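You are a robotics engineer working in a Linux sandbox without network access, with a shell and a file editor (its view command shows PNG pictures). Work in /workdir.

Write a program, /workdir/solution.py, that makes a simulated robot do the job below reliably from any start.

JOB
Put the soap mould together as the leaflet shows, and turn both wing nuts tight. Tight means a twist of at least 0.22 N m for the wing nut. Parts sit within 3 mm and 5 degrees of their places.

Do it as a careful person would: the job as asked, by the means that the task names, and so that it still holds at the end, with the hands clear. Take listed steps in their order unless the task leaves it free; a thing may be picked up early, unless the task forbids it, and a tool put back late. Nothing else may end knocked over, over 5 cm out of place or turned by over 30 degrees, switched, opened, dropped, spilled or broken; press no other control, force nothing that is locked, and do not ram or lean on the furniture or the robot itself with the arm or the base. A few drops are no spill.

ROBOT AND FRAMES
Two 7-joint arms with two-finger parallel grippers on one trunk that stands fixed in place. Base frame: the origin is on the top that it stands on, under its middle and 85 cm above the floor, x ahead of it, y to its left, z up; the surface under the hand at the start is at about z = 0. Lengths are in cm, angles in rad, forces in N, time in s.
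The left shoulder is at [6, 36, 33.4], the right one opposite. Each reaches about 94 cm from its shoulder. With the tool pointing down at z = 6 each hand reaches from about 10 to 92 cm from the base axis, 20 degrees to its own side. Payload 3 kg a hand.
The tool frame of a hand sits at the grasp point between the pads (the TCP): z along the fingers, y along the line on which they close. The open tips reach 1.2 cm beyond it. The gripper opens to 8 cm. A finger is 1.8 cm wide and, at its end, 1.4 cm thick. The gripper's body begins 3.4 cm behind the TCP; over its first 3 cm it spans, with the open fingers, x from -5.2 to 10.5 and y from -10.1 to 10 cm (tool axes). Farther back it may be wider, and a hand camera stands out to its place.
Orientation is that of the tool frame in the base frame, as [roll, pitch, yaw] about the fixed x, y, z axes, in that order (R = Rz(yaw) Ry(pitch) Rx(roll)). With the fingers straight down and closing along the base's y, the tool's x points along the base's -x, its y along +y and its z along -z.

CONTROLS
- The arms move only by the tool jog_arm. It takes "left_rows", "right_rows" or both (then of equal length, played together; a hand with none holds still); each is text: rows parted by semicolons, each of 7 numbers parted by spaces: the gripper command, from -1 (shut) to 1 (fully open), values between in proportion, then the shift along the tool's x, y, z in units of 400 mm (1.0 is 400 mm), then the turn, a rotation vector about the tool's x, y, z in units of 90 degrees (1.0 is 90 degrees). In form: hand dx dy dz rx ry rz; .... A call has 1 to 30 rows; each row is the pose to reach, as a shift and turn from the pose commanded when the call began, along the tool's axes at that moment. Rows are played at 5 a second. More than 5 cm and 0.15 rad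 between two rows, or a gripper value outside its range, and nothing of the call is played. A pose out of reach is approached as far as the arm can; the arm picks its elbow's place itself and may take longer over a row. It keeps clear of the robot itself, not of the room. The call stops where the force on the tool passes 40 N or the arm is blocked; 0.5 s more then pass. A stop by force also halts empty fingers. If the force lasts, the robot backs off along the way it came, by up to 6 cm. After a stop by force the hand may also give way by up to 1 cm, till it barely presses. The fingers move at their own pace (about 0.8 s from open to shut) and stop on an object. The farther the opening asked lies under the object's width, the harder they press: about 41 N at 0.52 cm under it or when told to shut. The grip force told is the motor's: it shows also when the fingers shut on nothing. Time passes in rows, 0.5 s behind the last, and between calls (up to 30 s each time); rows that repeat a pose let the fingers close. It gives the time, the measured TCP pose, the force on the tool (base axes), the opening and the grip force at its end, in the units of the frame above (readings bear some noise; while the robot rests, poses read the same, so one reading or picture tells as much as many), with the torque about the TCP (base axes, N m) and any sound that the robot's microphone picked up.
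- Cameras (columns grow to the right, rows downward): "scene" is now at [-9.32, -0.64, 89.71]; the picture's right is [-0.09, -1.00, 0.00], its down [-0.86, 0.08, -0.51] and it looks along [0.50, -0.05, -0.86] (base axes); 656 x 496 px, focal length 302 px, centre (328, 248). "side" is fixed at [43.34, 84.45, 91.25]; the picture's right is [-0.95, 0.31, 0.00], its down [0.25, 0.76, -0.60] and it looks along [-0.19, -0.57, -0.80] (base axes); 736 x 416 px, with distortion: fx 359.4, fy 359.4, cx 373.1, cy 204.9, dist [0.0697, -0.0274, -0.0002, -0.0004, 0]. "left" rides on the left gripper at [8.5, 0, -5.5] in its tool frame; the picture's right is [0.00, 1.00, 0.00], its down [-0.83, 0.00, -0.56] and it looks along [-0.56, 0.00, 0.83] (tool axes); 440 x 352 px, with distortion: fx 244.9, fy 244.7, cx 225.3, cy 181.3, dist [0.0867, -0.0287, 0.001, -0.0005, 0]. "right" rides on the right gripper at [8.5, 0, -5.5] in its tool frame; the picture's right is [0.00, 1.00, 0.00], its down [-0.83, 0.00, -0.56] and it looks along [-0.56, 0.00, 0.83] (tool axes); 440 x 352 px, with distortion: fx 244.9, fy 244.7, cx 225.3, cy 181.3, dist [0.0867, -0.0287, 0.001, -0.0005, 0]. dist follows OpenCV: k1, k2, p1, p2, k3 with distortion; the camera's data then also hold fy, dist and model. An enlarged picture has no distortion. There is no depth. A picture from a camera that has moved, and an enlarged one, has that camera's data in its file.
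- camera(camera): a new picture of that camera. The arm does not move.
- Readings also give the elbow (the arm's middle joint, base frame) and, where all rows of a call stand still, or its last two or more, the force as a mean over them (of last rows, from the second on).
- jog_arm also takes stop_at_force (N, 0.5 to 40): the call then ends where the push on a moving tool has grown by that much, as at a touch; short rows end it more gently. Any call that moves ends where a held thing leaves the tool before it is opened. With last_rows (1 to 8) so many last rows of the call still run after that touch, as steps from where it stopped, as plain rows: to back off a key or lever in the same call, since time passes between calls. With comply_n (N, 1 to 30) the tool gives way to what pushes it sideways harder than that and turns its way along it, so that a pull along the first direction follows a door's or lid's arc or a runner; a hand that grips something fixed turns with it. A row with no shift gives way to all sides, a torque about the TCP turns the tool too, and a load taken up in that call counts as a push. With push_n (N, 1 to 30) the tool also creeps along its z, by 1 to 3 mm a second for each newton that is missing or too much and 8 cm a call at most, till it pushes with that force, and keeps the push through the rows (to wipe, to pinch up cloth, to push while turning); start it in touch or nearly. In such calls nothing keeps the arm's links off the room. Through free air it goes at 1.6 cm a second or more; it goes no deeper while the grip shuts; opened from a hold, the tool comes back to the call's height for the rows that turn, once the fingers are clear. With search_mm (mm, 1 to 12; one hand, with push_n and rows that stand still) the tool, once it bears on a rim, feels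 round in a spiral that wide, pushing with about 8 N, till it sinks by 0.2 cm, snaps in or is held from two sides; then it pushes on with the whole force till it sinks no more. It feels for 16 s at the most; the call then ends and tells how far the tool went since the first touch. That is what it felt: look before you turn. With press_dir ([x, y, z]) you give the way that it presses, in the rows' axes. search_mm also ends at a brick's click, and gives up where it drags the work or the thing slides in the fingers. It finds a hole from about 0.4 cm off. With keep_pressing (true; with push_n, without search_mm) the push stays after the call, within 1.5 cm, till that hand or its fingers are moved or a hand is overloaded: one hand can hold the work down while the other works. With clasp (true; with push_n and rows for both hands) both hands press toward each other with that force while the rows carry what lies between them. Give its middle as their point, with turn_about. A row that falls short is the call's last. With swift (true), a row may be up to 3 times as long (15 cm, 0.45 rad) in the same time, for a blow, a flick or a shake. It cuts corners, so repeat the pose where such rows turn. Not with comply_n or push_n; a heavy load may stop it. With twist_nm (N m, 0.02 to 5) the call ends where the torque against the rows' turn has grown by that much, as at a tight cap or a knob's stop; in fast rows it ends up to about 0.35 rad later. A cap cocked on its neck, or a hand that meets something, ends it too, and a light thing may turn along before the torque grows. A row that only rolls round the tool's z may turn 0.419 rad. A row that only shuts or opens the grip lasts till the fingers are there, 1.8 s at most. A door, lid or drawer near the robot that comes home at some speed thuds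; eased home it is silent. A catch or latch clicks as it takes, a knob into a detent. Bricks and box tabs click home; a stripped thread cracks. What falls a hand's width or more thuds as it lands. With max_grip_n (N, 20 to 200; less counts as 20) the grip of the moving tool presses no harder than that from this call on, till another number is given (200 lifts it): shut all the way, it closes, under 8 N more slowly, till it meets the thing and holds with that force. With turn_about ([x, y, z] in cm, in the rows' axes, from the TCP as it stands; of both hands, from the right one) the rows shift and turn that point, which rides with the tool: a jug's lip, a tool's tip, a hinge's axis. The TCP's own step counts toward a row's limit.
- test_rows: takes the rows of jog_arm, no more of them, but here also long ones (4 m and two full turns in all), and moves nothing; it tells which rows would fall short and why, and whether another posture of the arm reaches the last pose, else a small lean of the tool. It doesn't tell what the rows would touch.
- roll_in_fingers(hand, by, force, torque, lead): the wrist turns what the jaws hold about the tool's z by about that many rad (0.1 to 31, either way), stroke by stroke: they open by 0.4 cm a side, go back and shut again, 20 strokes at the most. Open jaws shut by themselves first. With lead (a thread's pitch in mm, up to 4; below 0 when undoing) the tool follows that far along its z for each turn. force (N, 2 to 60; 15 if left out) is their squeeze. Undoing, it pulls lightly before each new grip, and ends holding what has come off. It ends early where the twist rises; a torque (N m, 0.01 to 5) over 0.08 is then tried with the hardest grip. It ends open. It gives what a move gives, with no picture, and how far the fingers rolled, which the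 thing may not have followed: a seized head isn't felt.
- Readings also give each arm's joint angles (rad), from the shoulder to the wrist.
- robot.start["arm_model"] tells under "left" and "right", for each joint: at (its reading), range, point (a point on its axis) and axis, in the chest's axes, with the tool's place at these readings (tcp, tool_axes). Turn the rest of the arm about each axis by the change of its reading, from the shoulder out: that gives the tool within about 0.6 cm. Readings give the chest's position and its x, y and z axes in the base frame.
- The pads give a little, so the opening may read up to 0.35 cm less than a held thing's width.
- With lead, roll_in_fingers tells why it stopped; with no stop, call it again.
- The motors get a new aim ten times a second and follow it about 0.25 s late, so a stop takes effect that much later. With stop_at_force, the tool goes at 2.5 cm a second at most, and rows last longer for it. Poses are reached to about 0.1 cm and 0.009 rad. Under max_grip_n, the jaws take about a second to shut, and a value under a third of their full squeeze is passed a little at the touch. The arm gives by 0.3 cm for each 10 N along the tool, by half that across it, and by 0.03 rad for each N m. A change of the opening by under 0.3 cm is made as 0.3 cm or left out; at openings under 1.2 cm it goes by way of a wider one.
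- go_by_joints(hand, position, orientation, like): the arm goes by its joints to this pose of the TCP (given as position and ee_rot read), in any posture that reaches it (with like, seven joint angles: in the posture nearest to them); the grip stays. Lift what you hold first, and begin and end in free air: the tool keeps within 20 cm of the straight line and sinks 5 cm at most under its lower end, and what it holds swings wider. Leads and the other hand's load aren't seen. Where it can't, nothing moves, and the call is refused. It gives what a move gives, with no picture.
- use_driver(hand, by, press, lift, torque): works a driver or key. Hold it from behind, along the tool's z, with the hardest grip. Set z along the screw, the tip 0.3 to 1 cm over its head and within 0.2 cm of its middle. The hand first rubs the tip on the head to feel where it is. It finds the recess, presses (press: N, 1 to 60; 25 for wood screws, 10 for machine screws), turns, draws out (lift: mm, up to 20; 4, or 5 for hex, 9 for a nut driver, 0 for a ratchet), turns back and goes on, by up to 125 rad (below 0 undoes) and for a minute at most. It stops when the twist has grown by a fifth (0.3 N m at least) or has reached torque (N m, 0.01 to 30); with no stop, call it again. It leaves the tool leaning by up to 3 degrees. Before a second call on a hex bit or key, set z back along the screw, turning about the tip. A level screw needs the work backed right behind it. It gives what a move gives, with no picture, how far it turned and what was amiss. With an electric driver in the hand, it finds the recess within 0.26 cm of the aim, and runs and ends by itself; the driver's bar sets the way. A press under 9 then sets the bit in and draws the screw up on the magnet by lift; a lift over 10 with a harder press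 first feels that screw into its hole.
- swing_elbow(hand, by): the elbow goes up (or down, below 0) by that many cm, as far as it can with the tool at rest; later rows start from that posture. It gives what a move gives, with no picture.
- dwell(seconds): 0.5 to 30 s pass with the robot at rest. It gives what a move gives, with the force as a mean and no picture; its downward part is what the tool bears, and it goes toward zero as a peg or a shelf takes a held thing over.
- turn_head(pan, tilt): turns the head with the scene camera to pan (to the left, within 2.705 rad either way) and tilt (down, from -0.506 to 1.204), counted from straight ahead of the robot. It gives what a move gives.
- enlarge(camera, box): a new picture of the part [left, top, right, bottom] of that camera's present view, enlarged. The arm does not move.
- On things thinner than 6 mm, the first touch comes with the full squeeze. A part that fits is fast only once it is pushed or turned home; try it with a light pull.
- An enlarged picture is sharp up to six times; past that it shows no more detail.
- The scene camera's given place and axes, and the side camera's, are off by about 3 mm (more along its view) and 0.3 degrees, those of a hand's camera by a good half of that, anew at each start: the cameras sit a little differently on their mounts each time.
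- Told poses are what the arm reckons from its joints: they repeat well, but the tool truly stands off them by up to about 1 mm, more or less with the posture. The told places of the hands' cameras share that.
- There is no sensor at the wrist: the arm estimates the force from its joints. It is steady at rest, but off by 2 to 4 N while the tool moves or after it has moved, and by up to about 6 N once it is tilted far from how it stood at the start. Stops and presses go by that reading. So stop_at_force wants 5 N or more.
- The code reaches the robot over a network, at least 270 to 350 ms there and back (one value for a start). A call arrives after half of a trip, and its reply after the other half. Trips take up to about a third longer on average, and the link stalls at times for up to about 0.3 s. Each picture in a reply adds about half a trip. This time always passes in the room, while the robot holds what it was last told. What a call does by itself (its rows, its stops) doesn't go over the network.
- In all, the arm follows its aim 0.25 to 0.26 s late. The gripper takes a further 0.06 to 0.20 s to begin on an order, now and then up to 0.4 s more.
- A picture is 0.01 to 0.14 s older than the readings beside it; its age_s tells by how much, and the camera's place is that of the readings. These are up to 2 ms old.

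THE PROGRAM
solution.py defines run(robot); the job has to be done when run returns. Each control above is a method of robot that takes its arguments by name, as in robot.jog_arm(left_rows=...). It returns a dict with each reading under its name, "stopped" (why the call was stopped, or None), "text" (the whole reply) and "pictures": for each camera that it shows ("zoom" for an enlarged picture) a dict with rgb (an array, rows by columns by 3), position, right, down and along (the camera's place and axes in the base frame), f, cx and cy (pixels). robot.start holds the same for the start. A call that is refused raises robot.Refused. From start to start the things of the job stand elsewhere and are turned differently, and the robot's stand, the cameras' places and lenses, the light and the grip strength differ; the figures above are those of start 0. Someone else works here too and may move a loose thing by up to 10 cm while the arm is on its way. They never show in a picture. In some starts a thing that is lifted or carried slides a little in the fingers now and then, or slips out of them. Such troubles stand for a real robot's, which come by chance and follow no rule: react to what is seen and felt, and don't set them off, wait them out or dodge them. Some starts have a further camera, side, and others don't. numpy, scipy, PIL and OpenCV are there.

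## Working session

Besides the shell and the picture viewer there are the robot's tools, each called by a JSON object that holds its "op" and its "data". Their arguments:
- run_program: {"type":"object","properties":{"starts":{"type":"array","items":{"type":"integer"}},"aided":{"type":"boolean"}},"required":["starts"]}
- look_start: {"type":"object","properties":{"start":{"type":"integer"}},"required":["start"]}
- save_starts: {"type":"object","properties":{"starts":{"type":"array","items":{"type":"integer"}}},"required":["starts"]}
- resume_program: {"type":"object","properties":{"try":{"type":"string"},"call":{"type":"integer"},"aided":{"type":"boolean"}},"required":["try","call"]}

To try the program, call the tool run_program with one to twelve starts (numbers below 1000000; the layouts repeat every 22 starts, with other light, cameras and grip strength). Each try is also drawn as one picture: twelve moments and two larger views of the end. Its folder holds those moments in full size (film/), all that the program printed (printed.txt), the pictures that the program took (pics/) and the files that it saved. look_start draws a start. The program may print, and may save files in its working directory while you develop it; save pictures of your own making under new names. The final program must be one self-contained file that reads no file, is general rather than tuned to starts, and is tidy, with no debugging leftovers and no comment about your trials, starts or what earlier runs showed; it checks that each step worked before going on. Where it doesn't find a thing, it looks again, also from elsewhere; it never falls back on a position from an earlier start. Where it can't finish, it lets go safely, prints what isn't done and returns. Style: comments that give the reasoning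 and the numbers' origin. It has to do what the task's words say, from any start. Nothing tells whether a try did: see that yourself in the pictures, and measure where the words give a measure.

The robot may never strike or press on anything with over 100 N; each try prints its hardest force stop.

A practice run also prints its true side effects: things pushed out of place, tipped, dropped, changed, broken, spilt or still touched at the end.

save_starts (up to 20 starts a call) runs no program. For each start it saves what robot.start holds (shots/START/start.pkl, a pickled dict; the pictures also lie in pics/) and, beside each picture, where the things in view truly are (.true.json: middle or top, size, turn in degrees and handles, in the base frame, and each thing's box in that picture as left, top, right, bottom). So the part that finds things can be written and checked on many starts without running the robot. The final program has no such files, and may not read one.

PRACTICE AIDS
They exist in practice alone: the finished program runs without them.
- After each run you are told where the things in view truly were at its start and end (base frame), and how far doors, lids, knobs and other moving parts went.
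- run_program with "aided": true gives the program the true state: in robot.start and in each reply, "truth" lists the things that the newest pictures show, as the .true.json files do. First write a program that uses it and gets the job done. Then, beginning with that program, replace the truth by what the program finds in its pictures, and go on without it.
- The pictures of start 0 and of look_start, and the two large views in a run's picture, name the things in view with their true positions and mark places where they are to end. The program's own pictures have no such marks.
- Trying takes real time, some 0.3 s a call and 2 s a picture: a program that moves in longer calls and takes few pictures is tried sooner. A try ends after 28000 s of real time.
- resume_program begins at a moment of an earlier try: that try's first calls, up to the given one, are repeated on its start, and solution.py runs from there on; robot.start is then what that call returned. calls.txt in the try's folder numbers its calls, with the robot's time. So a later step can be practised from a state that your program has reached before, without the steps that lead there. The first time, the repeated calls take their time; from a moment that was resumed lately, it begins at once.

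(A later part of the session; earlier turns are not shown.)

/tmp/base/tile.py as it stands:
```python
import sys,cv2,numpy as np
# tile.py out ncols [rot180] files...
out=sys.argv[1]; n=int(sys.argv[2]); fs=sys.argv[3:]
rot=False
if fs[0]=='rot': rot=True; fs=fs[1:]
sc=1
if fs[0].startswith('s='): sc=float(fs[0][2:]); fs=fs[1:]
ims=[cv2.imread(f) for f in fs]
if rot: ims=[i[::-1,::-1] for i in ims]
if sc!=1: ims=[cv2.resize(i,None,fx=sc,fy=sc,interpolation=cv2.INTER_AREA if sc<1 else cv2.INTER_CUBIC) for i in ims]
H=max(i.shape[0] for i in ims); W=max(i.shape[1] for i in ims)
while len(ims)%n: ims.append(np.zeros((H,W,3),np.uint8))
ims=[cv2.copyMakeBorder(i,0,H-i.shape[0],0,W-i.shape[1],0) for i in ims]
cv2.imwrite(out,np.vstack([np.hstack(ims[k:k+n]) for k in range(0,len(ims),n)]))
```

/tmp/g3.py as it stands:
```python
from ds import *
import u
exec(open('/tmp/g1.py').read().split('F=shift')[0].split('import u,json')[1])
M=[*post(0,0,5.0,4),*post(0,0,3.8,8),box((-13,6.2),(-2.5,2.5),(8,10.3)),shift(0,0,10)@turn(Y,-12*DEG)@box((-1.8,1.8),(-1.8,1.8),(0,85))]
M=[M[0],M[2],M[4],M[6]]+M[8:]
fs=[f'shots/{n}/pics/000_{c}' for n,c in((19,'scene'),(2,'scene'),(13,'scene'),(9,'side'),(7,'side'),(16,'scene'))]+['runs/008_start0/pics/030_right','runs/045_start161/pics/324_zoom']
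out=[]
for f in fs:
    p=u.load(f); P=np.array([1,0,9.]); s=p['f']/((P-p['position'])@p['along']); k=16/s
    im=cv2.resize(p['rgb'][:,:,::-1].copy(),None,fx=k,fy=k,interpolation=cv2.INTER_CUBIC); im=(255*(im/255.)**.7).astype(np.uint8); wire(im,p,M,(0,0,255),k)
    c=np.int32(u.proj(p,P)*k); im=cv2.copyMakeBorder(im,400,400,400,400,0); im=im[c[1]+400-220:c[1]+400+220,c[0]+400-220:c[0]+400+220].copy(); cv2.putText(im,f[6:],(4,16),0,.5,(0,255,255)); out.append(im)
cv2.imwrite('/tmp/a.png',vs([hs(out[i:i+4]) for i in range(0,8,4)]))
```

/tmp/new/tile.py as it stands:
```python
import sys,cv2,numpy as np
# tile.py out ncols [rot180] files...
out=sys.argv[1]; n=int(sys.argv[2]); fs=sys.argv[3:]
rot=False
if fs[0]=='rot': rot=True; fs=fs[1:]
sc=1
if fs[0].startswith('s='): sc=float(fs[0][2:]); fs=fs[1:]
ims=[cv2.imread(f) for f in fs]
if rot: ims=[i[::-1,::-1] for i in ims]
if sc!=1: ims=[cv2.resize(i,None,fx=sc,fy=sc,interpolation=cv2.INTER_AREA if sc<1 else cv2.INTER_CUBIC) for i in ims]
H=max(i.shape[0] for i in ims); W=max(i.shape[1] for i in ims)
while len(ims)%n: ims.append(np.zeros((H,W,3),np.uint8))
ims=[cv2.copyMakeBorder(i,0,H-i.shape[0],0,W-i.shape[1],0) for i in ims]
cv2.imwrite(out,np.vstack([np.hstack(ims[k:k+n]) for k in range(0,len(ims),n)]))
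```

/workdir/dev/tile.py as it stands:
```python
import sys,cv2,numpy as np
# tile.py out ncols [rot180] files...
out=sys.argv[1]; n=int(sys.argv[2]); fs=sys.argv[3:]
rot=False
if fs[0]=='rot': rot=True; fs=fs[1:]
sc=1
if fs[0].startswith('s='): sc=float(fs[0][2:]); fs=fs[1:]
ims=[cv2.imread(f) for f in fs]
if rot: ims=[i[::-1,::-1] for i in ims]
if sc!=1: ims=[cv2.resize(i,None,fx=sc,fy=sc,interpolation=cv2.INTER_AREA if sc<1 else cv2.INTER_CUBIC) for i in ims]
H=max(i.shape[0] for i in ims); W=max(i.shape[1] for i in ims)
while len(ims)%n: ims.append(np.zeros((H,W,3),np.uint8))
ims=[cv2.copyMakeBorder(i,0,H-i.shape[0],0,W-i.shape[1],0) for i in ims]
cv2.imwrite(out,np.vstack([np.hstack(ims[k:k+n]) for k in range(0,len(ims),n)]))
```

```bash
cd /workdir && cat dev/src/00_head* dev/src/10_geo* dev/src/20_shapes* dev/src/25_bench*
```

```text
"""Puts the soap mould together as its leaflet shows, and turns both wing nuts tight.

The leaflet's order: two sides, the long divider, two ends, three cross dividers, two clamp
blocks, two wing nuts.

All is measured with the hands' cameras, by laying the edges of known shapes on those in enlarged
pictures: first the base, then each part before it is taken, in the fingers, and in its seat.
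A part that no hand can bring straight in is stood up on the floor or handed to the other arm;
one that lies in a tight corner is first lifted or drawn out into the open. A check that fails
raises a Setback: the hands are emptied, the part is looked for, and the step is planned anew.
"""

import collections
import contextlib
import functools
import itertools
import random

import cv2
import numpy as np
from scipy.spatial.transform import Rotation


# ----------------------------------------------------------------------------
# Poses: 4 x 4 matrices, lengths in cm
# ----------------------------------------------------------------------------

X, Y, Z = np.eye(3)
DEG = np.pi / 180


def pose(position=(0, 0, 0), axes=np.eye(3)):
    matrix = np.eye(4)
    matrix[:3, :3], matrix[:3, 3] = axes, position
    return matrix


def shift(x=0.0, y=0.0, z=0.0):
    return pose((x, y, z))


def turn(axis, angle=1.0):
    return pose(axes=cv2.Rodrigues(np.asarray(axis, float) * angle)[0])


def inv(matrix):
    return pose(-matrix[:3, :3].T @ matrix[:3, 3], matrix[:3, :3].T)


def carry(matrix, points):
    """The points as they lie once `matrix` has moved them."""
    return np.asarray(points, float) @ matrix[:3, :3].T + matrix[:3, 3]


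def unit(vectors):
    return vectors / np.maximum(np.linalg.norm(vectors, axis=-1, keepdims=True), 1e-9)


def cross(a, b):
    """The same as np.cross, but several times as fast on small arrays."""
    return a[..., [1, 2, 0]] * b[..., [2, 0, 1]] - a[..., [2, 0, 1]] * b[..., [1, 2, 0]]


def step_of(matrix):
    """A pose as six numbers: its shift and its rotation vector."""
    return np.r_[matrix[:3, 3], Rotation.from_matrix(matrix[:3, :3]).as_rotvec()]


def from_step(step):
    return pose(step[:3], cv2.Rodrigues(np.asarray(step[3:], float))[0])


def gap(a, b):
    """Distance and angle between two poses."""
    step = step_of(inv(a) @ b)
    return np.linalg.norm(step[:3]), np.linalg.norm(step[3:])


def between(a, b, share):
    return a @ from_step(step_of(inv(a) @ b) * share)


def lifted(matrix, height):
    return shift(z=height) @ matrix


def tool_pose(position, closing, pointing):
    """The tool with its fingers along `pointing`, closing along `closing`."""
    y, z = unit(np.asarray(closing, float)), unit(np.asarray(pointing, float))
    return pose(position, np.c_[np.cross(y, z), y, z])


def from_above(position, yaw, tilt=0.0):
    """The tool pointing down. At no yaw its camera is on the robot's side; tilt raises the camera."""
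    return pose(position) @ turn(Z, yaw) @ turn(Y, np.pi + tilt)


def yaw_of(matrix):
    return np.arctan2(matrix[1, 0], matrix[0, 0])


# ----------------------------------------------------------------------------
# Shapes
# ----------------------------------------------------------------------------

def box(xs, ys, zs):
    """A box, as the matrix that maps the cube from -1 to 1 onto it."""
    low, high = np.array([sorted(xs), sorted(ys), sorted(zs)], float).T
    return pose((low + high) / 2, np.diag((high - low) / 2))


def post(x, y, radius, height):
    """Four boxes that make an eight-sided post round a cylinder."""
    arm = box((-radius, radius), (-0.42 * radius, 0.42 * radius), (0, height))
    return [shift(x, y) @ turn(Z, k * np.pi / 4) @ arm for k in range(4)]


def clearance(moving, fixed, far=4.0, singly=False):
    """For each set of boxes in `moving`, its least gap to the boxes `fixed` (or to each singly), at most `far`.

    Two boxes are apart by at least the widest gap along a face's normal or across
    two of their edges (the separating axis theorem).
    """
    boxes = moving.reshape(-1, 4, 4)
    gaps = np.full((len(boxes), len(fixed) if singly else 1), float(far))
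    for first in range(0, len(boxes), 1000):  # in lots, to spare memory
        lot = boxes[first:first + 1000]
        spans = [np.abs(each[:, :3, :3]).sum(2) for each in (lot, fixed)]
        rough = np.abs(lot[:, None, :3, 3] - fixed[:, :3, 3]) - spans[0][:, None] - spans[1]
        mine, theirs = np.nonzero((rough < far).all(2))
        a, b = (each[:, :3, :3].transpose(0, 2, 1) for each in (lot[mine], fixed[theirs]))
        across = cross(unit(a)[:, :, None], unit(b)[:, None]).reshape(-1, 9, 3) + 1e-6 * Z
        ways = unit(np.concatenate([a, b, across], 1))
        offset = (lot[mine, :3, 3] - fixed[theirs, :3, 3])[..., None]
        extent = np.abs(ways @ np.concatenate([a, b], 1).transpose(0, 2, 1)).sum(2)
        np.minimum.at(gaps, (first + mine, theirs * singly), (np.abs(ways @ offset)[..., 0] - extent).max(1))
    gaps = gaps.reshape(*moving.shape[:-2], gaps.shape[1]).min(-2)
    return gaps if singly else gaps.min(-1)


def prism(outline, axis, low, high):
    """A convex outline drawn out along an axis, as the corners of its two ends."""
    return np.array([np.insert(np.array(outline, float), axis, end, axis=1) for end in (low, high)])


def slab(xs, ys, zs):
    return prism([(xs[0], ys[0]), (xs[1], ys[0]), (xs[1], ys[1]), (xs[0], ys[1])], 2, *zs)


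def rod(radius, low, high, y=0.0):
    angles = np.arange(24) * np.pi / 12
    return prism(np.c_[radius * np.cos(angles), y + radius * np.sin(angles)], 2, low, high)


def spread(length, spacing):
    """Shares of a length, about `spacing` apart and clear of its ends."""
    count = max(1, round(length / spacing))
    return (np.arange(count) + 0.5) / count


class Shape:
    """A thing made of convex prisms, with points sown along its edges and over its faces."""

    def __init__(self, prisms, spacing, holes=(), boxes=None):
        self.prisms = prisms
        self.corners = np.concatenate([each.reshape(-1, 3) for each in prisms])
        self.low, self.high = self.corners.min(0), self.corners.max(0)
        self.middle = (self.low + self.high) / 2
        self.size = np.linalg.norm(self.high - self.low)
        self.boxes = np.array([box(*zip(self.low, self.high))] if boxes is None else boxes)
        planes = [self._planes(each) for each in prisms]
        self.planes = np.concatenate(planes)
        self.firsts = np.cumsum([0] + [len(each) for each in planes[:-1]])

        edges = np.concatenate([self._edges(each, spacing) for each in prisms])
        points, ways, faces, smooth = edges[:, :3], edges[:, 3:6], edges[:, 6:9], edges[:, 12] > 0
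        # Where prisms join flush there is no edge: the material fills half the way round, or all.
        angles = (np.arange(24)[:, None, None] + 0.5) * np.pi / 12
        ring = points + 0.02 * (np.cos(angles) * faces + np.sin(angles) * np.cross(ways, faces))
        filled = sum(self.holds(each).astype(int) for each in ring)
        keep = np.where(smooth, filled < 14, (np.abs(filled - 12) > 1) & (filled < 23))
        edges[filled > 13, 6:12] = 0  # a hollow edge is never an outline
        rims = [self._edges(each, spacing) for each in holes]
        rims = [np.c_[rim[:, :6], np.zeros((len(rim), 7))][rim[:, 12] == 0] for rim in rims]
        edges = np.concatenate([edges[keep]] + rims)
        self.points, self.ways, self.smooth = edges[:, :3], edges[:, 3:6], edges[:, 12] > 0
        self.faces = edges[:, 6:12].reshape(-1, 2, 3)

        spots = np.concatenate([self._spots(each, plane, 2 * spacing) for each, plane in zip(prisms, planes)])
        self.spots = spots[~self.holds(spots)]

    @staticmethod
    def _planes(corners):
        """Outward normals and offsets: first of the sides, then of the two ends."""
        axis = unit(corners[1, 0] - corners[0, 0])
        normals = np.r_[unit(np.cross(np.roll(corners[0], -1, 0) - corners[0], axis)), [-axis, axis]]
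        anchors = np.r_[corners[0], corners[:, 0]]
        normals *= np.sign(((anchors - corners.mean((0, 1))) * normals).sum(1))[:, None]
        return np.c_[normals, -(normals * anchors).sum(1)]

    @classmethod
    def _edges(cls, corners, spacing):
        """Rows of: point, way, the normals of the two faces, whether it only stands for a curve."""
        normals, count = cls._planes(corners)[:, :3], corners.shape[1]
        lines = [(corners[0, k], corners[1, k], k, (k - 1) % count, count > 12) for k in range(count)]
        lines += [(corners[end, k], corners[end, (k + 1) % count], k, count + end, False)
                  for k in range(count) for end in (0, 1)]
        return np.array([np.r_[a + share * (b - a), unit(b - a), normals[one], normals[other], smooth]
                         for a, b, one, other, smooth in lines if count > 12 or np.linalg.norm(b - a) > 0.3
                         for share in spread(np.linalg.norm(b - a), spacing)])

    @staticmethod
    def _spots(corners, planes, spacing):
        """Points just off the faces."""
        count = corners.shape[1]
        spots = [end.mean(0) + share * (corner - end.mean(0)) + 0.01 * plane[:3]
                 for end, plane in zip(corners, planes[count:])
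                 for corner in end[::1 + count // 8] for share in (0.3, 0.65)]
        for k in range(0, count, 1 + count // 12):
            along, up = corners[0, (k + 1) % count] - corners[0, k], corners[1, k] - corners[0, k]
            spots += [corners[0, k] + a * along + b * up + 0.01 * planes[k, :3]
                      for a in spread(np.linalg.norm(along), spacing) for b in spread(np.linalg.norm(up), spacing)]
        return np.array(spots)

    def holds(self, points):
        depth = points @ self.planes[:, :3].T + self.planes[:, 3]
        return (np.maximum.reduceat(depth, self.firsts, axis=-1) < 0).any(-1)

    def hides(self, points, eye):
        """Which points the shape hides from an eye, all in its own frame."""
        points = points + 0.03 * unit(eye - points)
        start = points @ self.planes[:, :3].T + self.planes[:, 3]
        rate = (eye - points) @ self.planes[:, :3].T + 1e-12
        share = -start / rate
        enter = np.maximum.reduceat(np.where(rate < 0, share, 0), self.firsts, axis=-1)
        leave = np.minimum.reduceat(np.where(rate > 0, share, 1), self.firsts, axis=-1)
        return (np.maximum(enter, 0) < np.minimum(leave, 1)).any(-1)


def board(length, thickness, height, notches, upward):
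    """A board standing on z = 0 along x; `notches` gives the middle and width of each."""
    depth, bevel = 2.25, 0.2
    stops = [-length / 2] + [x + side * width / 2 for x, width in notches for side in (-1, 1)] + [length / 2]
    outlines = [[(-length / 2, 0), (length / 2, 0), (length / 2, height - depth), (-length / 2, height - depth)]]
    for left, right in zip(stops[::2], stops[1::2]):
        outlines.append(
            [(left, height - depth), (right, height - depth)]
            + ([(right, height - bevel), (right - bevel, height)] if right < stops[-1] else [(right, height)])
            + ([(left + bevel, height), (left, height - bevel)] if left > stops[0] else [(left, height)]))
    return Shape([prism([(x, z if upward else height - z) for x, z in outline], 1, -thickness / 2, thickness / 2)
                  for outline in outlines], 0.5)


# The kit, as measured in enlarged pictures. Every part stands on z = 0 as it does in the mould.
THIN, THICK = 0.52, 1.32  # widths of the notches and grooves: 0.12 over the boards
BOARD_TOP, GROOVE_FLOOR, BASE_TOP, MOULD_TOP = 0.9, 2.1, 2.7, 7.1
SIDE_X, END_Y, CELL_Y, STUD_Y = 5.8, 8.9, 4.25, 11.45
STUD_TOP, THREAD_TOP, BLOCK_TOP = 9.6, 8.7, 8.1

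CELL_NOTCHES = [(-CELL_Y, THIN), (0, THIN), (CELL_Y, THIN)]
NUT_ROLL = 16 * DEG  # a lying nut rolls this far, till the tip of one wing is down
WING = np.array([(0.74, 0.25), (1.87, 0.7), (2.07, 1.9), (1.42, 2.07), (0.7, 1.23)])
SHAPES = {
    "side": board(21, 1.2, 5, [(-END_Y, THICK), *CELL_NOTCHES, (END_Y, THICK)], True),
    "long divider": board(16.3, 0.4, 5, CELL_NOTCHES, True),
    "end": board(15, 1.2, 4.4, [(-SIDE_X, THICK), (SIDE_X, THICK)], False),
    "cross divider": board(15, 0.4, 4.4, [(-SIDE_X, THICK), (0, THIN), (SIDE_X, THICK)], False),
    "clamp block": Shape([slab((-1.8, 1.8), (-1.3, 1.3), (0, 5.4)), slab((1.8, 3.1), (-1.3, 1.3), (4.4, 5.4))],
                         0.3, holes=[rod(0.39, 0, 5.4)],
                         boxes=[box((-1.8, 1.8), (-1.3, 1.3), (0, 5.4)), box((1.8, 3.1), (-1.3, 1.3), (4.4, 5.4))]),
    "wing nut": Shape([rod(0.8, 0, 1.2), prism(WING, 1, -0.16, 0.16), prism(WING * (-1, 1), 1, -0.16, 0.16)],
                      0.17, holes=[rod(0.35, 0, 1.2)],
                      boxes=[box((-0.8, 0.8), (-0.8, 0.8), (0, 1.2)), box((-1.9, 1.9), (-0.16, 0.16), (0.4, 1.5))]
                      + [box((way * 1.15, way * 2.07), (-0.16, 0.16), (0.7, 2.07)) for way in (1, -1)]),
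}


def base_shape():
    """The base with its grooves and studs. Its frame, on the table under the base's middle with
    y through the studs and x away from the robot, is the frame of the mould."""
    strips = [(-8, -SIDE_X - THICK / 2, 0), (-SIDE_X - THICK / 2, -SIDE_X + THICK / 2, 10.56),
              (-SIDE_X + THICK / 2, -THIN / 2, 0)]
    strips += [(-THIN / 2, THIN / 2, 8.21)] + [(-high, -low, groove) for low, high, groove in strips]
    prisms = [slab((-8, 8), (-13.4, 13.4), (BOARD_TOP, GROOVE_FLOOR))]
    for low, high, groove in strips:
        prisms += [slab((low, high), ys, (GROOVE_FLOOR, BASE_TOP))
                   for ys in ([(-13.4, -groove), (groove, 13.4)] if groove else [(-13.4, 13.4)])]
    prisms += [rod(0.3, BASE_TOP, STUD_TOP, y) for y in (-STUD_Y, STUD_Y)]
    studs = [box((-0.3, 0.3), (y - 0.3, y + 0.3), (BASE_TOP, STUD_TOP)) for y in (-STUD_Y, STUD_Y)]
    return Shape(prisms, 0.6, boxes=[box((-8, 8), (-13.4, 13.4), (0, BASE_TOP))] + studs)


BASE = base_shape()


# ----------------------------------------------------------------------------
# What takes up room
# ----------------------------------------------------------------------------

# In the frame of the mould: the board that the base is cleated to, and the bars of its two racks.
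BOARD = box((-16.7, 9.8), (-30.2, 27.8), (0, BOARD_TOP))
FIXTURE = np.array(
    [BOARD, box((-9.1, 9.1), (-9.2, 9.2), (0, 2.3)), box((-4.8, 4.8), (-14.5, 14.5), (0, 2.3))]
    + [box((x - 0.7, x + 0.7), (16.2, 27.2), (0, 2.4)) for x in (-9.95, 3.05)]
    + [box((x - 0.7, x + 0.7), (-29.8, -15.2), (0, 2.4)) for x in (-4.6, 1.7)])
# The slots of the racks, where the boards are kept standing.
SLOTS = [(kind, shift(x, y, 1.2)) for x, slots in (
    (-3.42, [("side", 17.73), ("long divider", 21.66), ("side", 25.58)]),
    (-1.44, [("end", -16.89), ("end", -20.19), ("cross divider", -23.11), ("cross divider", -25.81),
             ("cross divider", -28.52)])) for kind, y in slots]
# What stands round the board, each with about 0.5 cm to spare.
SURROUNDINGS = np.array([
    box((-4.8, 7.5), (-47, -35.6), (0, 17.1)), box((-3.1, 5.7), (-47, -36.6), (0, 21.7)),  # flaker
    box((-12.5, -4), (-45, -39.4), (0, 16)), box((-7, -4), (-45, -37.5), (0, 5.5)),  # its crank and its drawer
    box((-5, 7.5), (-47, -34.5), (0, 0.8)),  # its foot
    shift(0.4) @ turn(Y, 27 * DEG) @ box((0, 15), (28, 75), (0, 31.5)), box((13.5, 40), (28, 75), (0, 32)),  # leaflet
    box((13, 22), (13.5, 21.7), (0, 24.5)), box((10.9, 13), (14.5, 19.5), (14.5, 24.5)),  # spray bottle and its nozzle
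    box((18.5, 40), (-8, 28), (0, 26.5)),  # pressure sprayer
    box((11.8, 16.5), (-22, -10), (0, 5.6)),  # batteries
    box((19, 40), (-47, 28), (0, 8)), box((-25, 1), (38, 75), (0, 8)),  # trays and other small things
    box((30, 40), (-90, 90), (0, 70))])  # wall
# The air over the mould's cells and over the racks. What slips from the fingers there may fall out of their reach.
PITS = np.array([box((-6, 6), (-8.5, 8.5), (0, 99)),
                 box((-4, 40), (-60, -16.7), (0, 99)), box((-9.2, 40), (17.7, 60), (0, 99))])
# In the robot's frame: the table, and the foot, the plate and the tube of the mast.
STAND = np.array([box((-20, 80), (-100, 100), (-9, 0)), *post(0, 0, 5.4, 8), box((-14, 7.8), (-3.2, 3.2), (8, 11.5)),
                  shift(z=10) @ turn(Y, -12 * DEG) @ box((-8, 3.5), (-3.5, 3.5), (0, 90))])
OPEN_AIR = np.array([30.0, 0, 30])  # between the arms and over the board: room to turn the hand

# The hand in the tool's frame: body, cable box, camera and its stalk, wrist.
CAMERA = pose((8.5, 0, -5.5), unit(np.array([(0, 1, 0), (-0.83, 0, -0.56), (-0.56, 0, 0.83)])).T)
HAND = [box((-2.3, 2.3), (-10.3, 10.3), (-11, -3.3)), box((-5.5, -2), (-2.1, 2.1), (-8.3, -4)),
        CAMERA @ box((-2.2, 2.2), (-1.75, 1.75), (-2.5, 0.4)), box((2, 8), (-1.5, 1.5), (-10.5, -6.5)),
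        box((-3, 3), (-9.5, 9.5), (-17, -11)), box((-5, 5), (-5, 5), (-29, -11))]
# A finger, from its pad outward. Behind the pad its back slopes out by 0.75 cm for each cm.
FINGER = np.array([box((-0.9, 0.9), (0, 1.4), (-2, 1.2)), box((-1.1, 1.1), (0, 2.7), (-3.3, -2)),
                   pose((0, 1.3, -1.2), [(1, 0, 0), (0, 0.7, -0.6), (0, 0, 0.8)])])


def hand_boxes(opening):
    """The six boxes of the fingers, then those of the rest of the hand."""
    finger = shift(y=opening / 2) @ FINGER
    return np.concatenate([finger, turn(Z, np.pi) @ finger, HAND])


@functools.cache
def assembly(seats):
    """The base with boards in their seats as one shape. Each seat is a kind and six numbers."""
    return Shape(BASE.prisms + [carry(from_step(np.array(seat)), each) for kind, *seat in seats
                                for each in SHAPES[kind].prisms], 0.6)


class Part:
    """One part of the kit and where it was last known to be."""

    def __init__(self, kind, where):
        self.kind, self.shape, self.pose = kind, SHAPES[kind], where
        self.is_board = self.shape.size > 10
        self.visited = []  # the poses it has been taken from
        self.seat = None  # its place in the mould, once it is there
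        self.tight = False

    @property
    def boxes(self):
        return self.pose @ self.shape.boxes

    @property
    def middle(self):
        return carry(self.pose, self.shape.middle)


class Bench:
    """The mould's frame and the parts found so far."""

    def __init__(self):
        self.frame = None
        self.parts = []
        self.stand = STAND

    def boxes(self, without=()):
        if self.frame is None:
            # Until the base is found, keep above everything that could stand on the table.
            return np.concatenate([self.stand, [box((10, 80), (-75, 75), (0, 27))]])
        return np.concatenate([self.stand, self.frame @ np.concatenate([FIXTURE, SURROUNDINGS, BASE.boxes])]
                              + [part.boxes for part in self.parts if part not in without])

    def hiders(self, without=()):
        return [(BASE, self.frame)] + [(part.shape, part.pose) for part in self.parts if part not in without]

    def seated(self):
        return [part for part in self.parts if part.seat is not None]

    def floor(self, points):
        """Height of the board or the table at some points."""
        inside = np.abs(carry(np.linalg.inv(self.frame @ BOARD), points)[..., :2]).max(-1) < 1
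        return np.where(inside, BOARD_TOP, 0.0)

    def laid(self, shape, where):
        """A pose, raised or lowered till a thing of that shape touches the floor."""
        corners = carry(where, shape.corners)
        return lifted(where, (self.floor(corners) - corners[:, 2]).max())
```

```bash
cd /workdir && cat runs/061_start225/calls.txt | cut -c1-210 | tail -n 150 | head -n 70; ls runs/061_start225/pics | grep png | tr '\n' ' '; cat dev/f0.py; cat dev/g3.py
```

```text
272 519.3 s enlarge
273 522.8 s go_by_joints
274 523.2 s enlarge
275 526.2 s jog_arm
276 529.5 s go_by_joints
277 529.8 s enlarge
278 532.0 s jog_arm
279 533.9 s jog_arm
280 537.5 s jog_arm
281 539.6 s jog_arm
282 540.9 s jog_arm
283 542.5 s jog_arm
284 544.1 s go_by_joints
285 544.5 s enlarge
286 548.1 s go_by_joints
287 548.4 s enlarge
288 550.8 s jog_arm
289 553.2 s jog_arm
290 556.2 s go_by_joints
291 556.6 s enlarge
292 559.0 s jog_arm
293 560.9 s jog_arm
294 564.7 s jog_arm
295 567.3 s jog_arm
296 568.6 s jog_arm
297 570.3 s jog_arm
298 571.9 s go_by_joints
299 572.3 s enlarge
300 575.7 s go_by_joints
301 576.1 s enlarge
302 579.6 s jog_arm
303 581.5 s go_by_joints
304 582.0 s enlarge
305 584.2 s jog_arm
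306 586.1 s jog_arm
307 589.9 s jog_arm
308 592.4 s jog_arm
309 593.6 s jog_arm
310 595.4 s jog_arm
311 597.1 s go_by_joints
312 597.4 s enlarge
313 601.1 s go_by_joints
314 601.4 s enlarge
315 604.6 s jog_arm
316 607.4 s go_by_joints
317 607.8 s enlarge
318 610.1 s jog_arm
319 611.9 s jog_arm
320 615.5 s jog_arm
321 618.2 s jog_arm
322 619.5 s jog_arm
323 621.2 s jog_arm
324 623.4 s go_by_joints
325 623.7 s enlarge
326 627.0 s go_by_joints
327 627.4 s enlarge
328 630.6 s jog_arm
329 636.7 s go_by_joints
330 637.1 s enlarge
331 639.4 s jog_arm
332 641.3 s jog_arm
333 645.2 s jog_arm
334 647.9 s jog_arm
335 649.2 s jog_arm
336 650.8 s jog_arm
337 652.5 s go_by_joints
338 652.8 s enlarge
339 656.8 s go_by_joints
340 657.1 s enlarge
341 660.2 s jog_arm
000_left.png 000_right.png 000_scene.png 000_side.png 006_zoom.png 007_zoom.png 008_zoom.png 009_zoom.png 012_zoom.png 014_zoom.png 017_zoom.png 020_zoom.png 022_zoom.png 025_zoom.png 027_zoom.png 030_zoom.png 032_zoom.png 035_zoom.png 038_zoom.png 047_zoom.png 050_zoom.png 052_zoom.png 056_zoom.png 068_zoom.png 070_zoom.png 073_zoom.png 080_zoom.png 084_zoom.png 095_zoom.png 097_zoom.png 099_zoom.png 107_zoom.png 110_zoom.png 122_zoom.png 124_zoom.png 127_zoom.png 129_zoom.png 133_zoom.png 135_zoom.png 137_zoom.png 141_zoom.png 150_zoom.png 152_zoom.png 157_zoom.png 166_zoom.png 169_zoom.png 178_zoom.png 187_zoom.png 189_zoom.png 194_zoom.png 202_zoom.png 205_zoom.png 209_zoom.png 218_zoom.png 220_zoom.png 223_zoom.png 232_zoom.png 234_zoom.png 239_zoom.png 247_zoom.png 250_zoom.png 257_zoom.png 266_zoom.png 268_zoom.png 272_zoom.png 281_zoom.png 283_zoom.png 292_zoom.png 300_zoom.png 302_zoom.png 307_zoom.png 315_zoom.png 317_zoom.png 321_zoom.png 329_zoom.png 331_zoom.png 336_zoom.png 344_zoom.png 346_zoom.png 349_zoom.png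 358_zoom.png 360_zoom.png 363_zoom.png 372_zoom.png 374_zoom.png 377_zoom.png 386_zoom.png 388_zoom.png 391_zoom.png 399_zoom.png 401_zoom.png 405_zoom.png 413_zoom.png 415_zoom.png 418_zoom.png 427_zoom.png 429_zoom.png 432_zoom.png 440_zoom.png 442_zoom.png 446_zoom.png 454_zoom.png 456_zoom.png 459_zoom.png 468_zoom.png 470_zoom.png """pictures of a clean run"""
from tp import *
import json
def shot(run,k):
    f=f'/workdir/runs/{run}/pics/{k:03d}_zoom'; return dict(json.load(open(f+'.json')),rgb=cv2.imread(f+'.png')[:,:,::-1].copy())
def nums(run): return sorted(int(os.path.basename(f).split('_')[0]) for f in glob.glob(f'/workdir/runs/{run}/pics/*_zoom.png'))
def pic(run,k,mount=np.eye(4),wood=None,w=8):
    s=shot(run,k); p=Picture(s,mount,[],wood); p.fingers=[(CUBE,f) for f in p.told@inv(CAMERA)@hand_boxes(w)[:6]]; return p
def mosaic_of(run,k,mount=np.eye(4),wood=None):
    lens=json.load(open(f'/workdir/runs/{run}/pics/000_left.json')); size=np.array([440,352])
    whole={"rgb":np.zeros((*2*size[::-1],3),np.uint8),**{n:2*lens[n] for n in("f","cx","cy")}}
    for j in range(4):
        t=shot(run,k+j); r=whole['f']/t['f']; o=[whole[n]-.5-r*(t[n]-.5) for n in('cx','cy')]
        cv2.warpAffine(t['rgb'],np.c_[r*np.eye(2),o],(2*size).tolist(),whole['rgb'],cv2.INTER_LINEAR,cv2.BORDER_TRANSPARENT)
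    p=Picture({**t,**whole},mount,[],wood); p.fingers=[(CUBE,f) for f in p.told@inv(CAMERA)@hand_boxes(8)[:6]]; return p
def first(run):
    n=nums(run); m=mosaic_of(run,n[0]); b=Bench(); b.frame,s=find_base(m); b.parts=[Part(k,b.frame@x) for k,x in SLOTS]
    ps=[m]+[pic(run,k) for k in n[4:7]]; b.frame,mount=fit_base(b.frame,ps,b.hiders()[1:])
    for p in ps: p.camera=p.told@mount
    wood=np.median([wood_hue(p,b.frame) for p in ps],0)
    for p in ps: p.wood=wood
    b.parts=[Part(k,b.frame@x) for k,x in SLOTS]
    return b,ps,mount,wood
def aim_of(ps):
    rays=np.array([p.rays(p.size/2.) for p in ps]); sq=np.eye(3)-rays[:,:,None]*rays[:,None]
    return np.linalg.solve(sq.sum(0),sum(s@p.eye for s,p in zip(sq,ps)))
def rp(b,T): T=inv(b.frame)@T; return f"{T[:3,3].round(1)} r{Rotation.from_matrix(T[:3,:3]).as_euler('xyz',degrees=True).round()}"
from f0 import *
run='056_start202'; b,ps,ml,wl=first(run)
n=nums(run)
# find right arm calibration pictures: try triples
def cal(ks):
    pr=[pic(run,k) for k in ks]; _,mr=fit_base(b.frame,pr,b.hiders()[1:])
    for p in pr: p.camera=p.told@mr
    return mr,np.median([wood_hue(p,b.frame) for p in pr],0)
mr,wr=cal((48,51,55)); print(step_of(ml).round(3),step_of(mr).round(3),wl,wr)
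b.parts=[]
for k,s in LEAFLET[:10]:
    p=Part(k,b.frame@s); p.seat=s; b.parts.append(p)
sh=SHAPES['wing nut']; ims=[]
for name,(m,w) in (('L',(ml,wl)),('R',(mr,wr))):
  for k in (540,702,704,706,708,710):
    p=pic(run,k,m,w,5.4); fr=see_mould(b,p); p.camera=b.frame@inv(fr)@p.camera
    for y in (STUD_Y,-STUD_Y):
        if not p.shows(p.project(carry(b.frame,(0,y,9)))): continue
        res=[]
        for yaw in range(0,180,10):
            g=b.frame@shift(0,y,BLOCK_TOP)@turn(Z,yaw*DEG)
            w1,s=fit_pose(sh,g,[p],(.1,.1,.1,.02,.02,.15),b.hiders(),.25); res.append((s,w1))
        s,w1=max(res,key=lambda r:r[0])
        print(name,k,y,round(s,2),rp(b,w1),'colour',round(colour_support('wing nut',w1,[p],b.hiders()),2), 'fr',step_of(inv(b.frame)@fr)[:3].round(2))
print()
for name,(m,w) in (('L',(ml,wl)),('R',(mr,wr))):
    p=pic(run,702,m,w,5.4); tool=p.told@inv(CAMERA); print('tool',rp(b,tool))
    fr=see_mould(b,p); stud=fr@shift(0,-STUD_Y)
    fits=[fit_pose(sh,stud@shift(z=h)@turn(Z,yaw_of(tool)+off*DEG),[p],(0.03,0.03,0.2,0.01,0.01,0.2),b.hiders(),0.3) for h in (BLOCK_TOP,THREAD_TOP) for off in (0,-15,15)]
    for w1,s in fits: print('  ',name,round(s,2),rp(b,b.frame@inv(fr)@w1))
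    w1=b.frame@inv(fr)@max(fits,key=lambda f:f[1])[0]
    for k in (704,706,708,710):
        q=pic(run,k,m,w,5.4); q.camera=b.frame@inv(see_mould(b,q))@q.camera
        w2,s=verify('wing nut',w1,[q],b.hiders(),(0.1,)*3+(0.02,)*3,.25); print('    ',k,round(s,2),rp(b,w2),np.round(gap(w2,w1),2))
```

View /workdir/runs/061_start225/film.png

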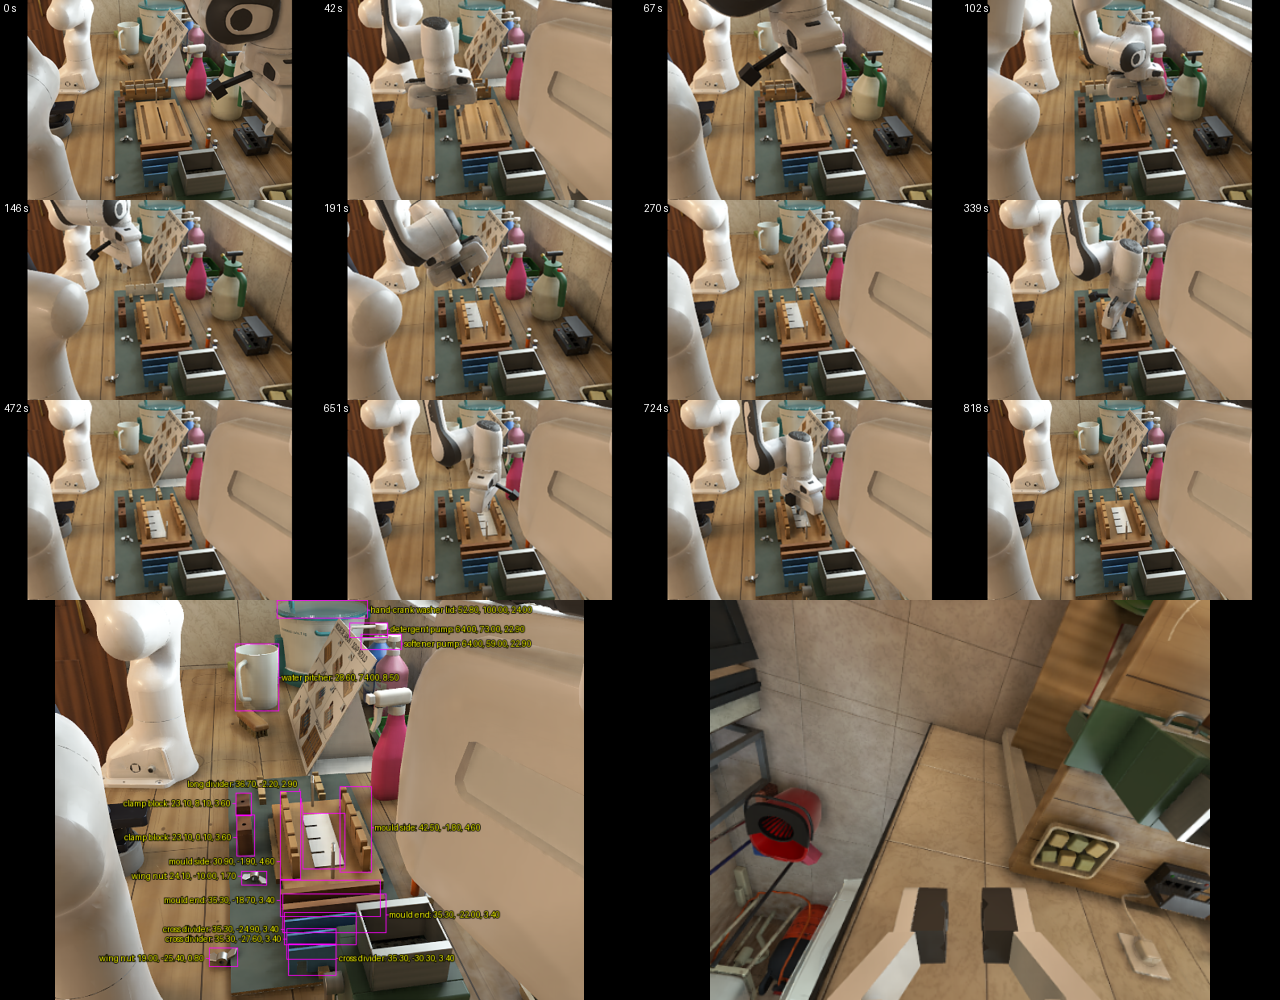

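```bash
cd /workdir && sed -n 75,150p runs/061_start225/calls.txt | tr '\n' ';' | sed 's/ s / /g' | cut -c1-2500; echo; cd runs/061_start225/pics && ../../../dev/py ../../../dev/tile.py /tmp/a.png 4 s=0.5 122_zoom.png 124_zoom.png 127_zoom.png 129_zoom.png 141_zoom.png 150_zoom.png 157_zoom.png 166_zoom.png 178_zoom.png 187_zoom.png 446_zoom.png 468_zoom.png; cat ../../../dev/mk.py | head -60; cat ../../../dev/py
```

```text
75 132.2 enlarge;76 133.7 jog_arm;77 134.1 enlarge;78 135.7 jog_arm;79 136.1 enlarge;80 137.5 jog_arm;81 139.5 jog_arm;82 141.0 jog_arm;83 142.7 jog_arm;84 145.6 go_by_joints;85 145.9 enlarge;86 147.8 jog_arm;87 149.9 go_by_joints;88 150.3 enlarge;89 152.6 jog_arm;90 154.5 jog_arm;91 156.9 jog_arm;92 158.5 jog_arm;93 160.0 jog_arm;94 161.2 go_by_joints;95 164.7 go_by_joints;96 166.2 jog_arm;97 168.3 go_by_joints;98 168.6 enlarge;99 171.2 go_by_joints;100 171.6 enlarge;101 176.7 go_by_joints;102 177.0 enlarge;103 178.8 go_by_joints;104 179.2 enlarge;105 184.0 jog_arm;106 191.2 go_by_joints;107 191.5 enlarge;108 194.2 go_by_joints;109 194.6 enlarge;110 196.7 go_by_joints;111 197.0 enlarge;112 201.9 jog_arm;113 207.7 go_by_joints;114 208.0 enlarge;115 210.6 jog_arm;116 212.5 jog_arm;117 216.1 jog_arm;118 217.7 jog_arm;119 219.0 jog_arm;120 220.7 jog_arm;121 222.6 go_by_joints;122 222.9 enlarge;123 225.9 go_by_joints;124 226.2 enlarge;125 228.7 jog_arm;126 231.1 jog_arm;127 237.9 go_by_joints;128 238.2 enlarge;129 240.9 jog_arm;130 242.8 jog_arm;131 246.3 jog_arm;132 248.4 jog_arm;133 249.7 jog_arm;134 251.4 jog_arm;135 253.1 go_by_joints;136 253.5 enlarge;137 255.9 go_by_joints;138 256.2 enlarge;139 258.7 jog_arm;140 262.7 go_by_joints;141 265.0 go_by_joints;142 267.2 jog_arm;143 269.5 go_by_joints;144 272.3 go_by_joints;145 273.8 go_by_joints;146 274.1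 enlarge;147 276.6 jog_arm;148 278.4 jog_arm;149 281.9 jog_arm;150 283.6 jog_arm;

"""mk.py [run_folder call]... [extra.py]: builds solution.py with the trace (and states to resume from)"""
import sys,glob,pickle,base64
src=''.join(open(f).read() for f in sorted(glob.glob('/workdir/dev/src/*.py')))
open('/workdir/dev/lib.py','w').write(src)
tr=open('/workdir/dev/trace.py').read().replace('#HOOKS',open('/workdir/dev/hooks.py').read())
a=sys.argv[1:]; out=[]
if len(a)%2: tr=tr.replace('_run = run',open(a.pop()).read()+'\n_run = run')
for run,n in zip(a[::2],map(int,a[1::2])):
    d=pickle.load(open(f'/workdir/runs/{run}/tape.pkl','rb')); k=d['resume'][0] if d['resume'] else 0; t=0
    for name,_,r in d['tape'][1:]:
        if k>=n: break
        if isinstance(r,dict): k+=1; t=r.get('t',t)
    out.append((n,base64.b64encode(d['states'][n]),t))
if out: tr=tr.replace('RESUMES = []',f'RESUMES = {out!r}')
open('/workdir/solution.py','w').write(src+tr)
#!/bin/bash
cat /workdir/dev/src/*.py > /workdir/dev/lib.py
PYTHONPATH=/workdir/dev:$PYTHONPATH python "$@"
```

View /tmp/a.png

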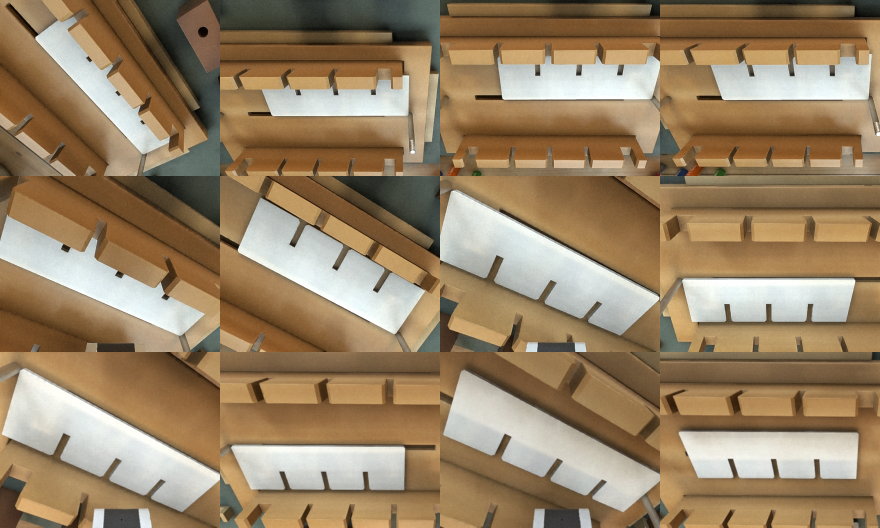

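```bash
cd /workdir && cat dev/trace.py; cat dev/hooks.py; cat dev/lg
```

```text
# ---------------- dev only ----------------
import pickle as _pk, time as _tm, traceback as _tb, base64 as _b64
np.set_printoptions(suppress=True, precision=2, linewidth=200)
_LOG = []; _TAPE = []; _STATES = {}; _N = [0]; _D = [0]; _TRUTH = [None]; _T = [0]; _JOB = [None]
RESUMES = []
def log(*a):
    _LOG.append(f"{_N[0]:4d} {_T[0]:6.1f} " + "  " * _D[0] + " ".join(str(x) for x in a))
class _Rec:
    def __init__(s, r): s._r = r; s.start = r.start; s.Refused = r.Refused
    def __getattr__(s, name):
        def call(**k):
            try: rep = getattr(s._r, name)(**k)
            except s.Refused as e:
                log('REFUSED', name, e); _TAPE.append((name, k, str(e))); raise
            _N[0] += 1; _T[0] = rep.get('t', _T[0])
            if rep.get('truth'): _TRUTH[0] = rep['truth']
            c = dict(rep)
            if c.get('pictures'): c['pictures'] = {n: dict(p, rgb=cv2.imencode('.png', np.ascontiguousarray(p['rgb']))[1]) for n, p in c['pictures'].items()}
            _TAPE.append((name, k, c))
            if name not in ('enlarge', 'camera', 'test_rows'):
                side = k.get('hand') or ('left' if 'left_rows' in k else 'right')
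                o = {a: (np.round(b, 2).tolist() if not isinstance(b, str) else b) for a, b in k.items() if a not in ('left_rows', 'right_rows', 'hand', 'position', 'orientation', 'like')}
                extra = [l for l in rep['text'].split('\n') if any(w in l.lower() for w in ('sound', 'microphone', 'felt', 'sank', 'search'))]
                log('.', name[:3], side[0], np.array(rep[side + '_position']), 'F', np.array(rep[side + '_wrist_force']), 'M', np.array(rep[side + '_torque']), 'w', rep[side + '_gripper_width'], o or '', (rep['stopped'] or '')[:90].replace('the force on the tool changed by as much as was asked','TOUCH'), extra or '')
            return rep
        return call
def _p(T):
    J = _JOB[0]
    if J is not None and J.bench.frame is not None: T = inv(J.bench.frame) @ T
    return f"{T[:3,3]} r{Rotation.from_matrix(T[:3,:3]).as_euler('xyz',degrees=True).round(1)}"
def _wrap(name, before=None, after=None, owner=None):
    f = getattr(owner, name) if owner else globals()[name]
    def g(*a, **k):
        if before: log(name, before(*a, **k))
        _D[0] += bool(before); t0 = _tm.process_time()
        try: r = f(*a, **k)
        finally: _D[0] -= bool(before)
        if after: log(name, '->', after(r, *a, **k), f'{_tm.process_time()-t0:.1f}s')
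        return r
    setattr(owner, name, g) if owner else globals().__setitem__(name, g)
def _tl(T): return round(np.arctan2(T[2, 0], -T[2, 2]) / DEG)
def _plan(p, *a, **k):
    if p is None: return 'NONE'
    return f"{p.arm.side} {p.part.kind} c{p.cost:.1f} at{p.grasp.tool[:3,3]} w{p.grasp.width:.2f} tilt {_tl(p.part.pose@p.grasp.tool)}->{_tl(p.target@p.grasp.tool)} from {_p(p.part.pose)} to {_p(p.target)}"
def _state(job):
    return _pk.dumps(dict(frame=job.bench.frame, parts=[{k: v for k, v in p.__dict__.items() if k != 'shape'} for p in job.bench.parts],
        arms={a.side: dict(mount=a.mount, wood=a.wood, aim=a.aim, opening=a.opening) for a in job.arms}))
def _restore(job, s):
    s = _pk.loads(s); job.bench.frame = s['frame']; job.bench.parts = []
    for d in s['parts']:
        p = Part(d['kind'], d['pose']); p.__dict__.update(d); job.bench.parts.append(p)
    for a in job.arms: a.__dict__.update(s['arms'][a.side])
def _mark(job, *a):
    if not any(arm.held for arm in job.arms): _STATES[_N[0]] = _state(job)
    return 'STATE ' + ' '.join(x if isinstance(x, str) else getattr(x, 'kind', None) or str(x[:3, 3]) for x in a)
_FITS = []; _PICS = {}; _KEEP = []; _SEATS = {}
def _conv(x):
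    if isinstance(x, Picture):
        if not hasattr(x, 'no'): x.no = len(_PICS); _PICS[x.no] = cv2.imencode('.jpg', x.rgb.round().astype(np.uint8), [cv2.IMWRITE_JPEG_QUALITY, 98, cv2.IMWRITE_JPEG_SAMPLING_FACTOR, cv2.IMWRITE_JPEG_SAMPLING_FACTOR_444])[1]
        return dict(PIC=x.no, v={k: (v if k != 'fingers' else [f for _, f in v]) for k, v in x.__dict__.items() if k != 'rgb'})
    if isinstance(x, Shape):
        return dict(SHAPE=([n for n in SHAPES if SHAPES[n] is x] + [n for n, v in globals().items() if v is x] + [_SEATS.get(id(x))])[0])
    if isinstance(x, Bench): return dict(BENCH=(x.frame, x.stand, [{k: v for k, v in p.__dict__.items() if k != 'shape'} for p in x.parts]))
    if isinstance(x, (list, tuple)): return [_conv(y) for y in x]
    return x
def _record(name):
    f = globals()[name]
    def g(*a, **k):
        c = _conv(a) if not _Q[0] else None
        r = f(*a, **k)
        if c is not None: _FITS.append((_N[0], name, c, {n: _conv(v) for n, v in k.items()}, _conv(r), _TRUTH[0]))
        return r
    globals()[name] = g
_assembly = assembly
def assembly(seats):
    s = _assembly(seats); _SEATS[id(s)] = seats; return s
#HOOKS
_run = run
def run(robot):
    _TAPE.append(('start', {}, robot.start))
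    init = Job.__init__; RESUME = min(RESUMES, key=lambda r: abs(r[2] - robot.start.get('t', 0))) if RESUMES and robot.start.get('t', 1) > 0.5 else None
    if RESUME:
        robot.start['pictures'] = {c: robot.camera(camera=c)['pictures'][c] for c in ('left', 'right')}
        RESUME = (RESUME[0] + 2,) + RESUME[1:]
    def _init(job, r):
        init(job, r); _JOB[0] = job
        if RESUME:
            _N[0] = RESUME[0]; _restore(job, _b64.b64decode(RESUME[1])); job.survey = lambda: None
    Job.__init__ = _init
    try: _run(_Rec(robot))
    except Exception: log(_tb.format_exc()); print(_tb.format_exc()[-600:])
    finally:
        open('log.txt', 'w').write('\n'.join(_LOG) + '\n')
        _pk.dump(dict(tape=_TAPE, states=_STATES, fits=_FITS, pics=_PICS, resume=RESUME), open('tape.pkl', 'wb'))
        print('calls', _N[0], 't', _T[0], 'cpu', round(_tm.process_time()), 'MB', __import__('resource').getrusage(0).ru_maxrss // 1024)
_Q = [0]
def _quiet(name):
    f = globals()[name]
    def g(*a, **k):
        _Q[0] += 1
        try: return f(*a, **k)
        finally: _Q[0] -= 1
    globals()[name] = g
_quiet('recognise'); _quiet('verify'); _quiet('sightings')
for _n in ('sightings', 'verify', 'fit_pose'): _record(_n)
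_wrap('recognise', lambda part, pics, b: f"{part.kind} {part.middle}", lambda r, *a: f"{r[1]:.2f} {_p(r[0])}")
_wrap('sightings', lambda kind, *a, **k: kind, lambda r, *a, **k: [(w[:3, 3].round(1).tolist(), round(float(s), 2)) for w, s in r[:5]])
_wrap('take', _plan)
for _n in ('put_in', 'set_down'): _wrap(_n, lambda arm, t: _p(t))
_wrap('hand_over', lambda a, b: _plan(a) + ' => ' + _plan(b))
_wrap('check_seat', lambda *a: '', lambda r, arm, part, t: 'ok')
_wrap('tighten', lambda arms, nut: _mark(_JOB[0], nut))
_wrap('spin', None, lambda r, arm, angle, *a, **k: f"{angle/DEG:.0f}: roll {arm.roll/DEG:.0f} {str(r)[:70]}" if k or r else '#')
_wrap('calibrate', lambda arm, *a: arm.side, lambda r, arm, *a: f"{arm.bench.frame[:3,3]} {yaw_of(arm.bench.frame)/DEG:.2f} {step_of(arm.mount)*[1,1,1,57,57,57]}")
_wrap('put_back', lambda arm: '')
_wrap('lower', None, lambda r, *a, **k: f"{r:.2f}")
_wrap('look_at_hold', None, lambda r, arm, *a, **k: f"{step_of(arm.grasp.tool @ arm.hold)*[1,1,1,57,57,57]}")
_wrap('fit_pose', None, lambda r, shape, guess, *a, **k: f"{([n for n in SHAPES if SHAPES[n] is shape]+['MOULD'])[0]} {r[1]:.2f} {_p(r[0])} moved {step_of(inv(guess)@r[0])*[1,1,1,57,57,57]}" if not _Q[0] else '#')
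_wrap('fit_next', _mark, None, Job)
_wrap('recover', lambda j, s: f"SETBACK {s}", None, Job)
_log0 = log
def log(*a):
    if not any((isinstance(x, str) and x == '#') for x in a): _log0(*a)
_wrap('route', None, lambda r, *a, **k: '#' if r else f'NONE {k}', Arm)
_insp = Job.inspect
def _inspect(job):
    global verify
    v = verify; out = []
    def w(kind, g, *a, **k):
        r = v(kind, g, *a, **k); out.append(f"{kind[:5]} {r[1]:.2f}/{gap(r[0], g)[0]:.2f}"); return r
    verify = w
    try: _insp(job)
    finally: verify = v; log('INSPECT', ' '.join(out))
Job.inspect = _inspect
_wrap('drag', _plan)
for _n in ('plan_detour', 'plan_drag', 'plan_rescue'): _wrap(_n, None, lambda r, *a: 'NONE' if r is None else f'c{r.cost:.1f}')
_print = print
def print(*a):
    if not str(a[0]).startswith('Setback'): _print(*a)
#!/bin/bash
# lg RUN [from [to]] : the main events of a run
awk -v a=${2:-0} -v b=${3:-99999} '($1>=a && $1<=b) || $1!~/^[0-9]+$/' /workdir/runs/$1/log.txt | grep -E "${P:-INSPECT|SETBACK|take |drag [lr]|hand_over|set_down|put_back|recognise ->|tighten|torque|Error|REFUSED|File}" | grep -v "^ *[0-9]* *[0-9.]* *\. jog.*twist" | sed 's/wing nut/nut/g; s/  */ /g' | cut -c1-${W:-190}
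```

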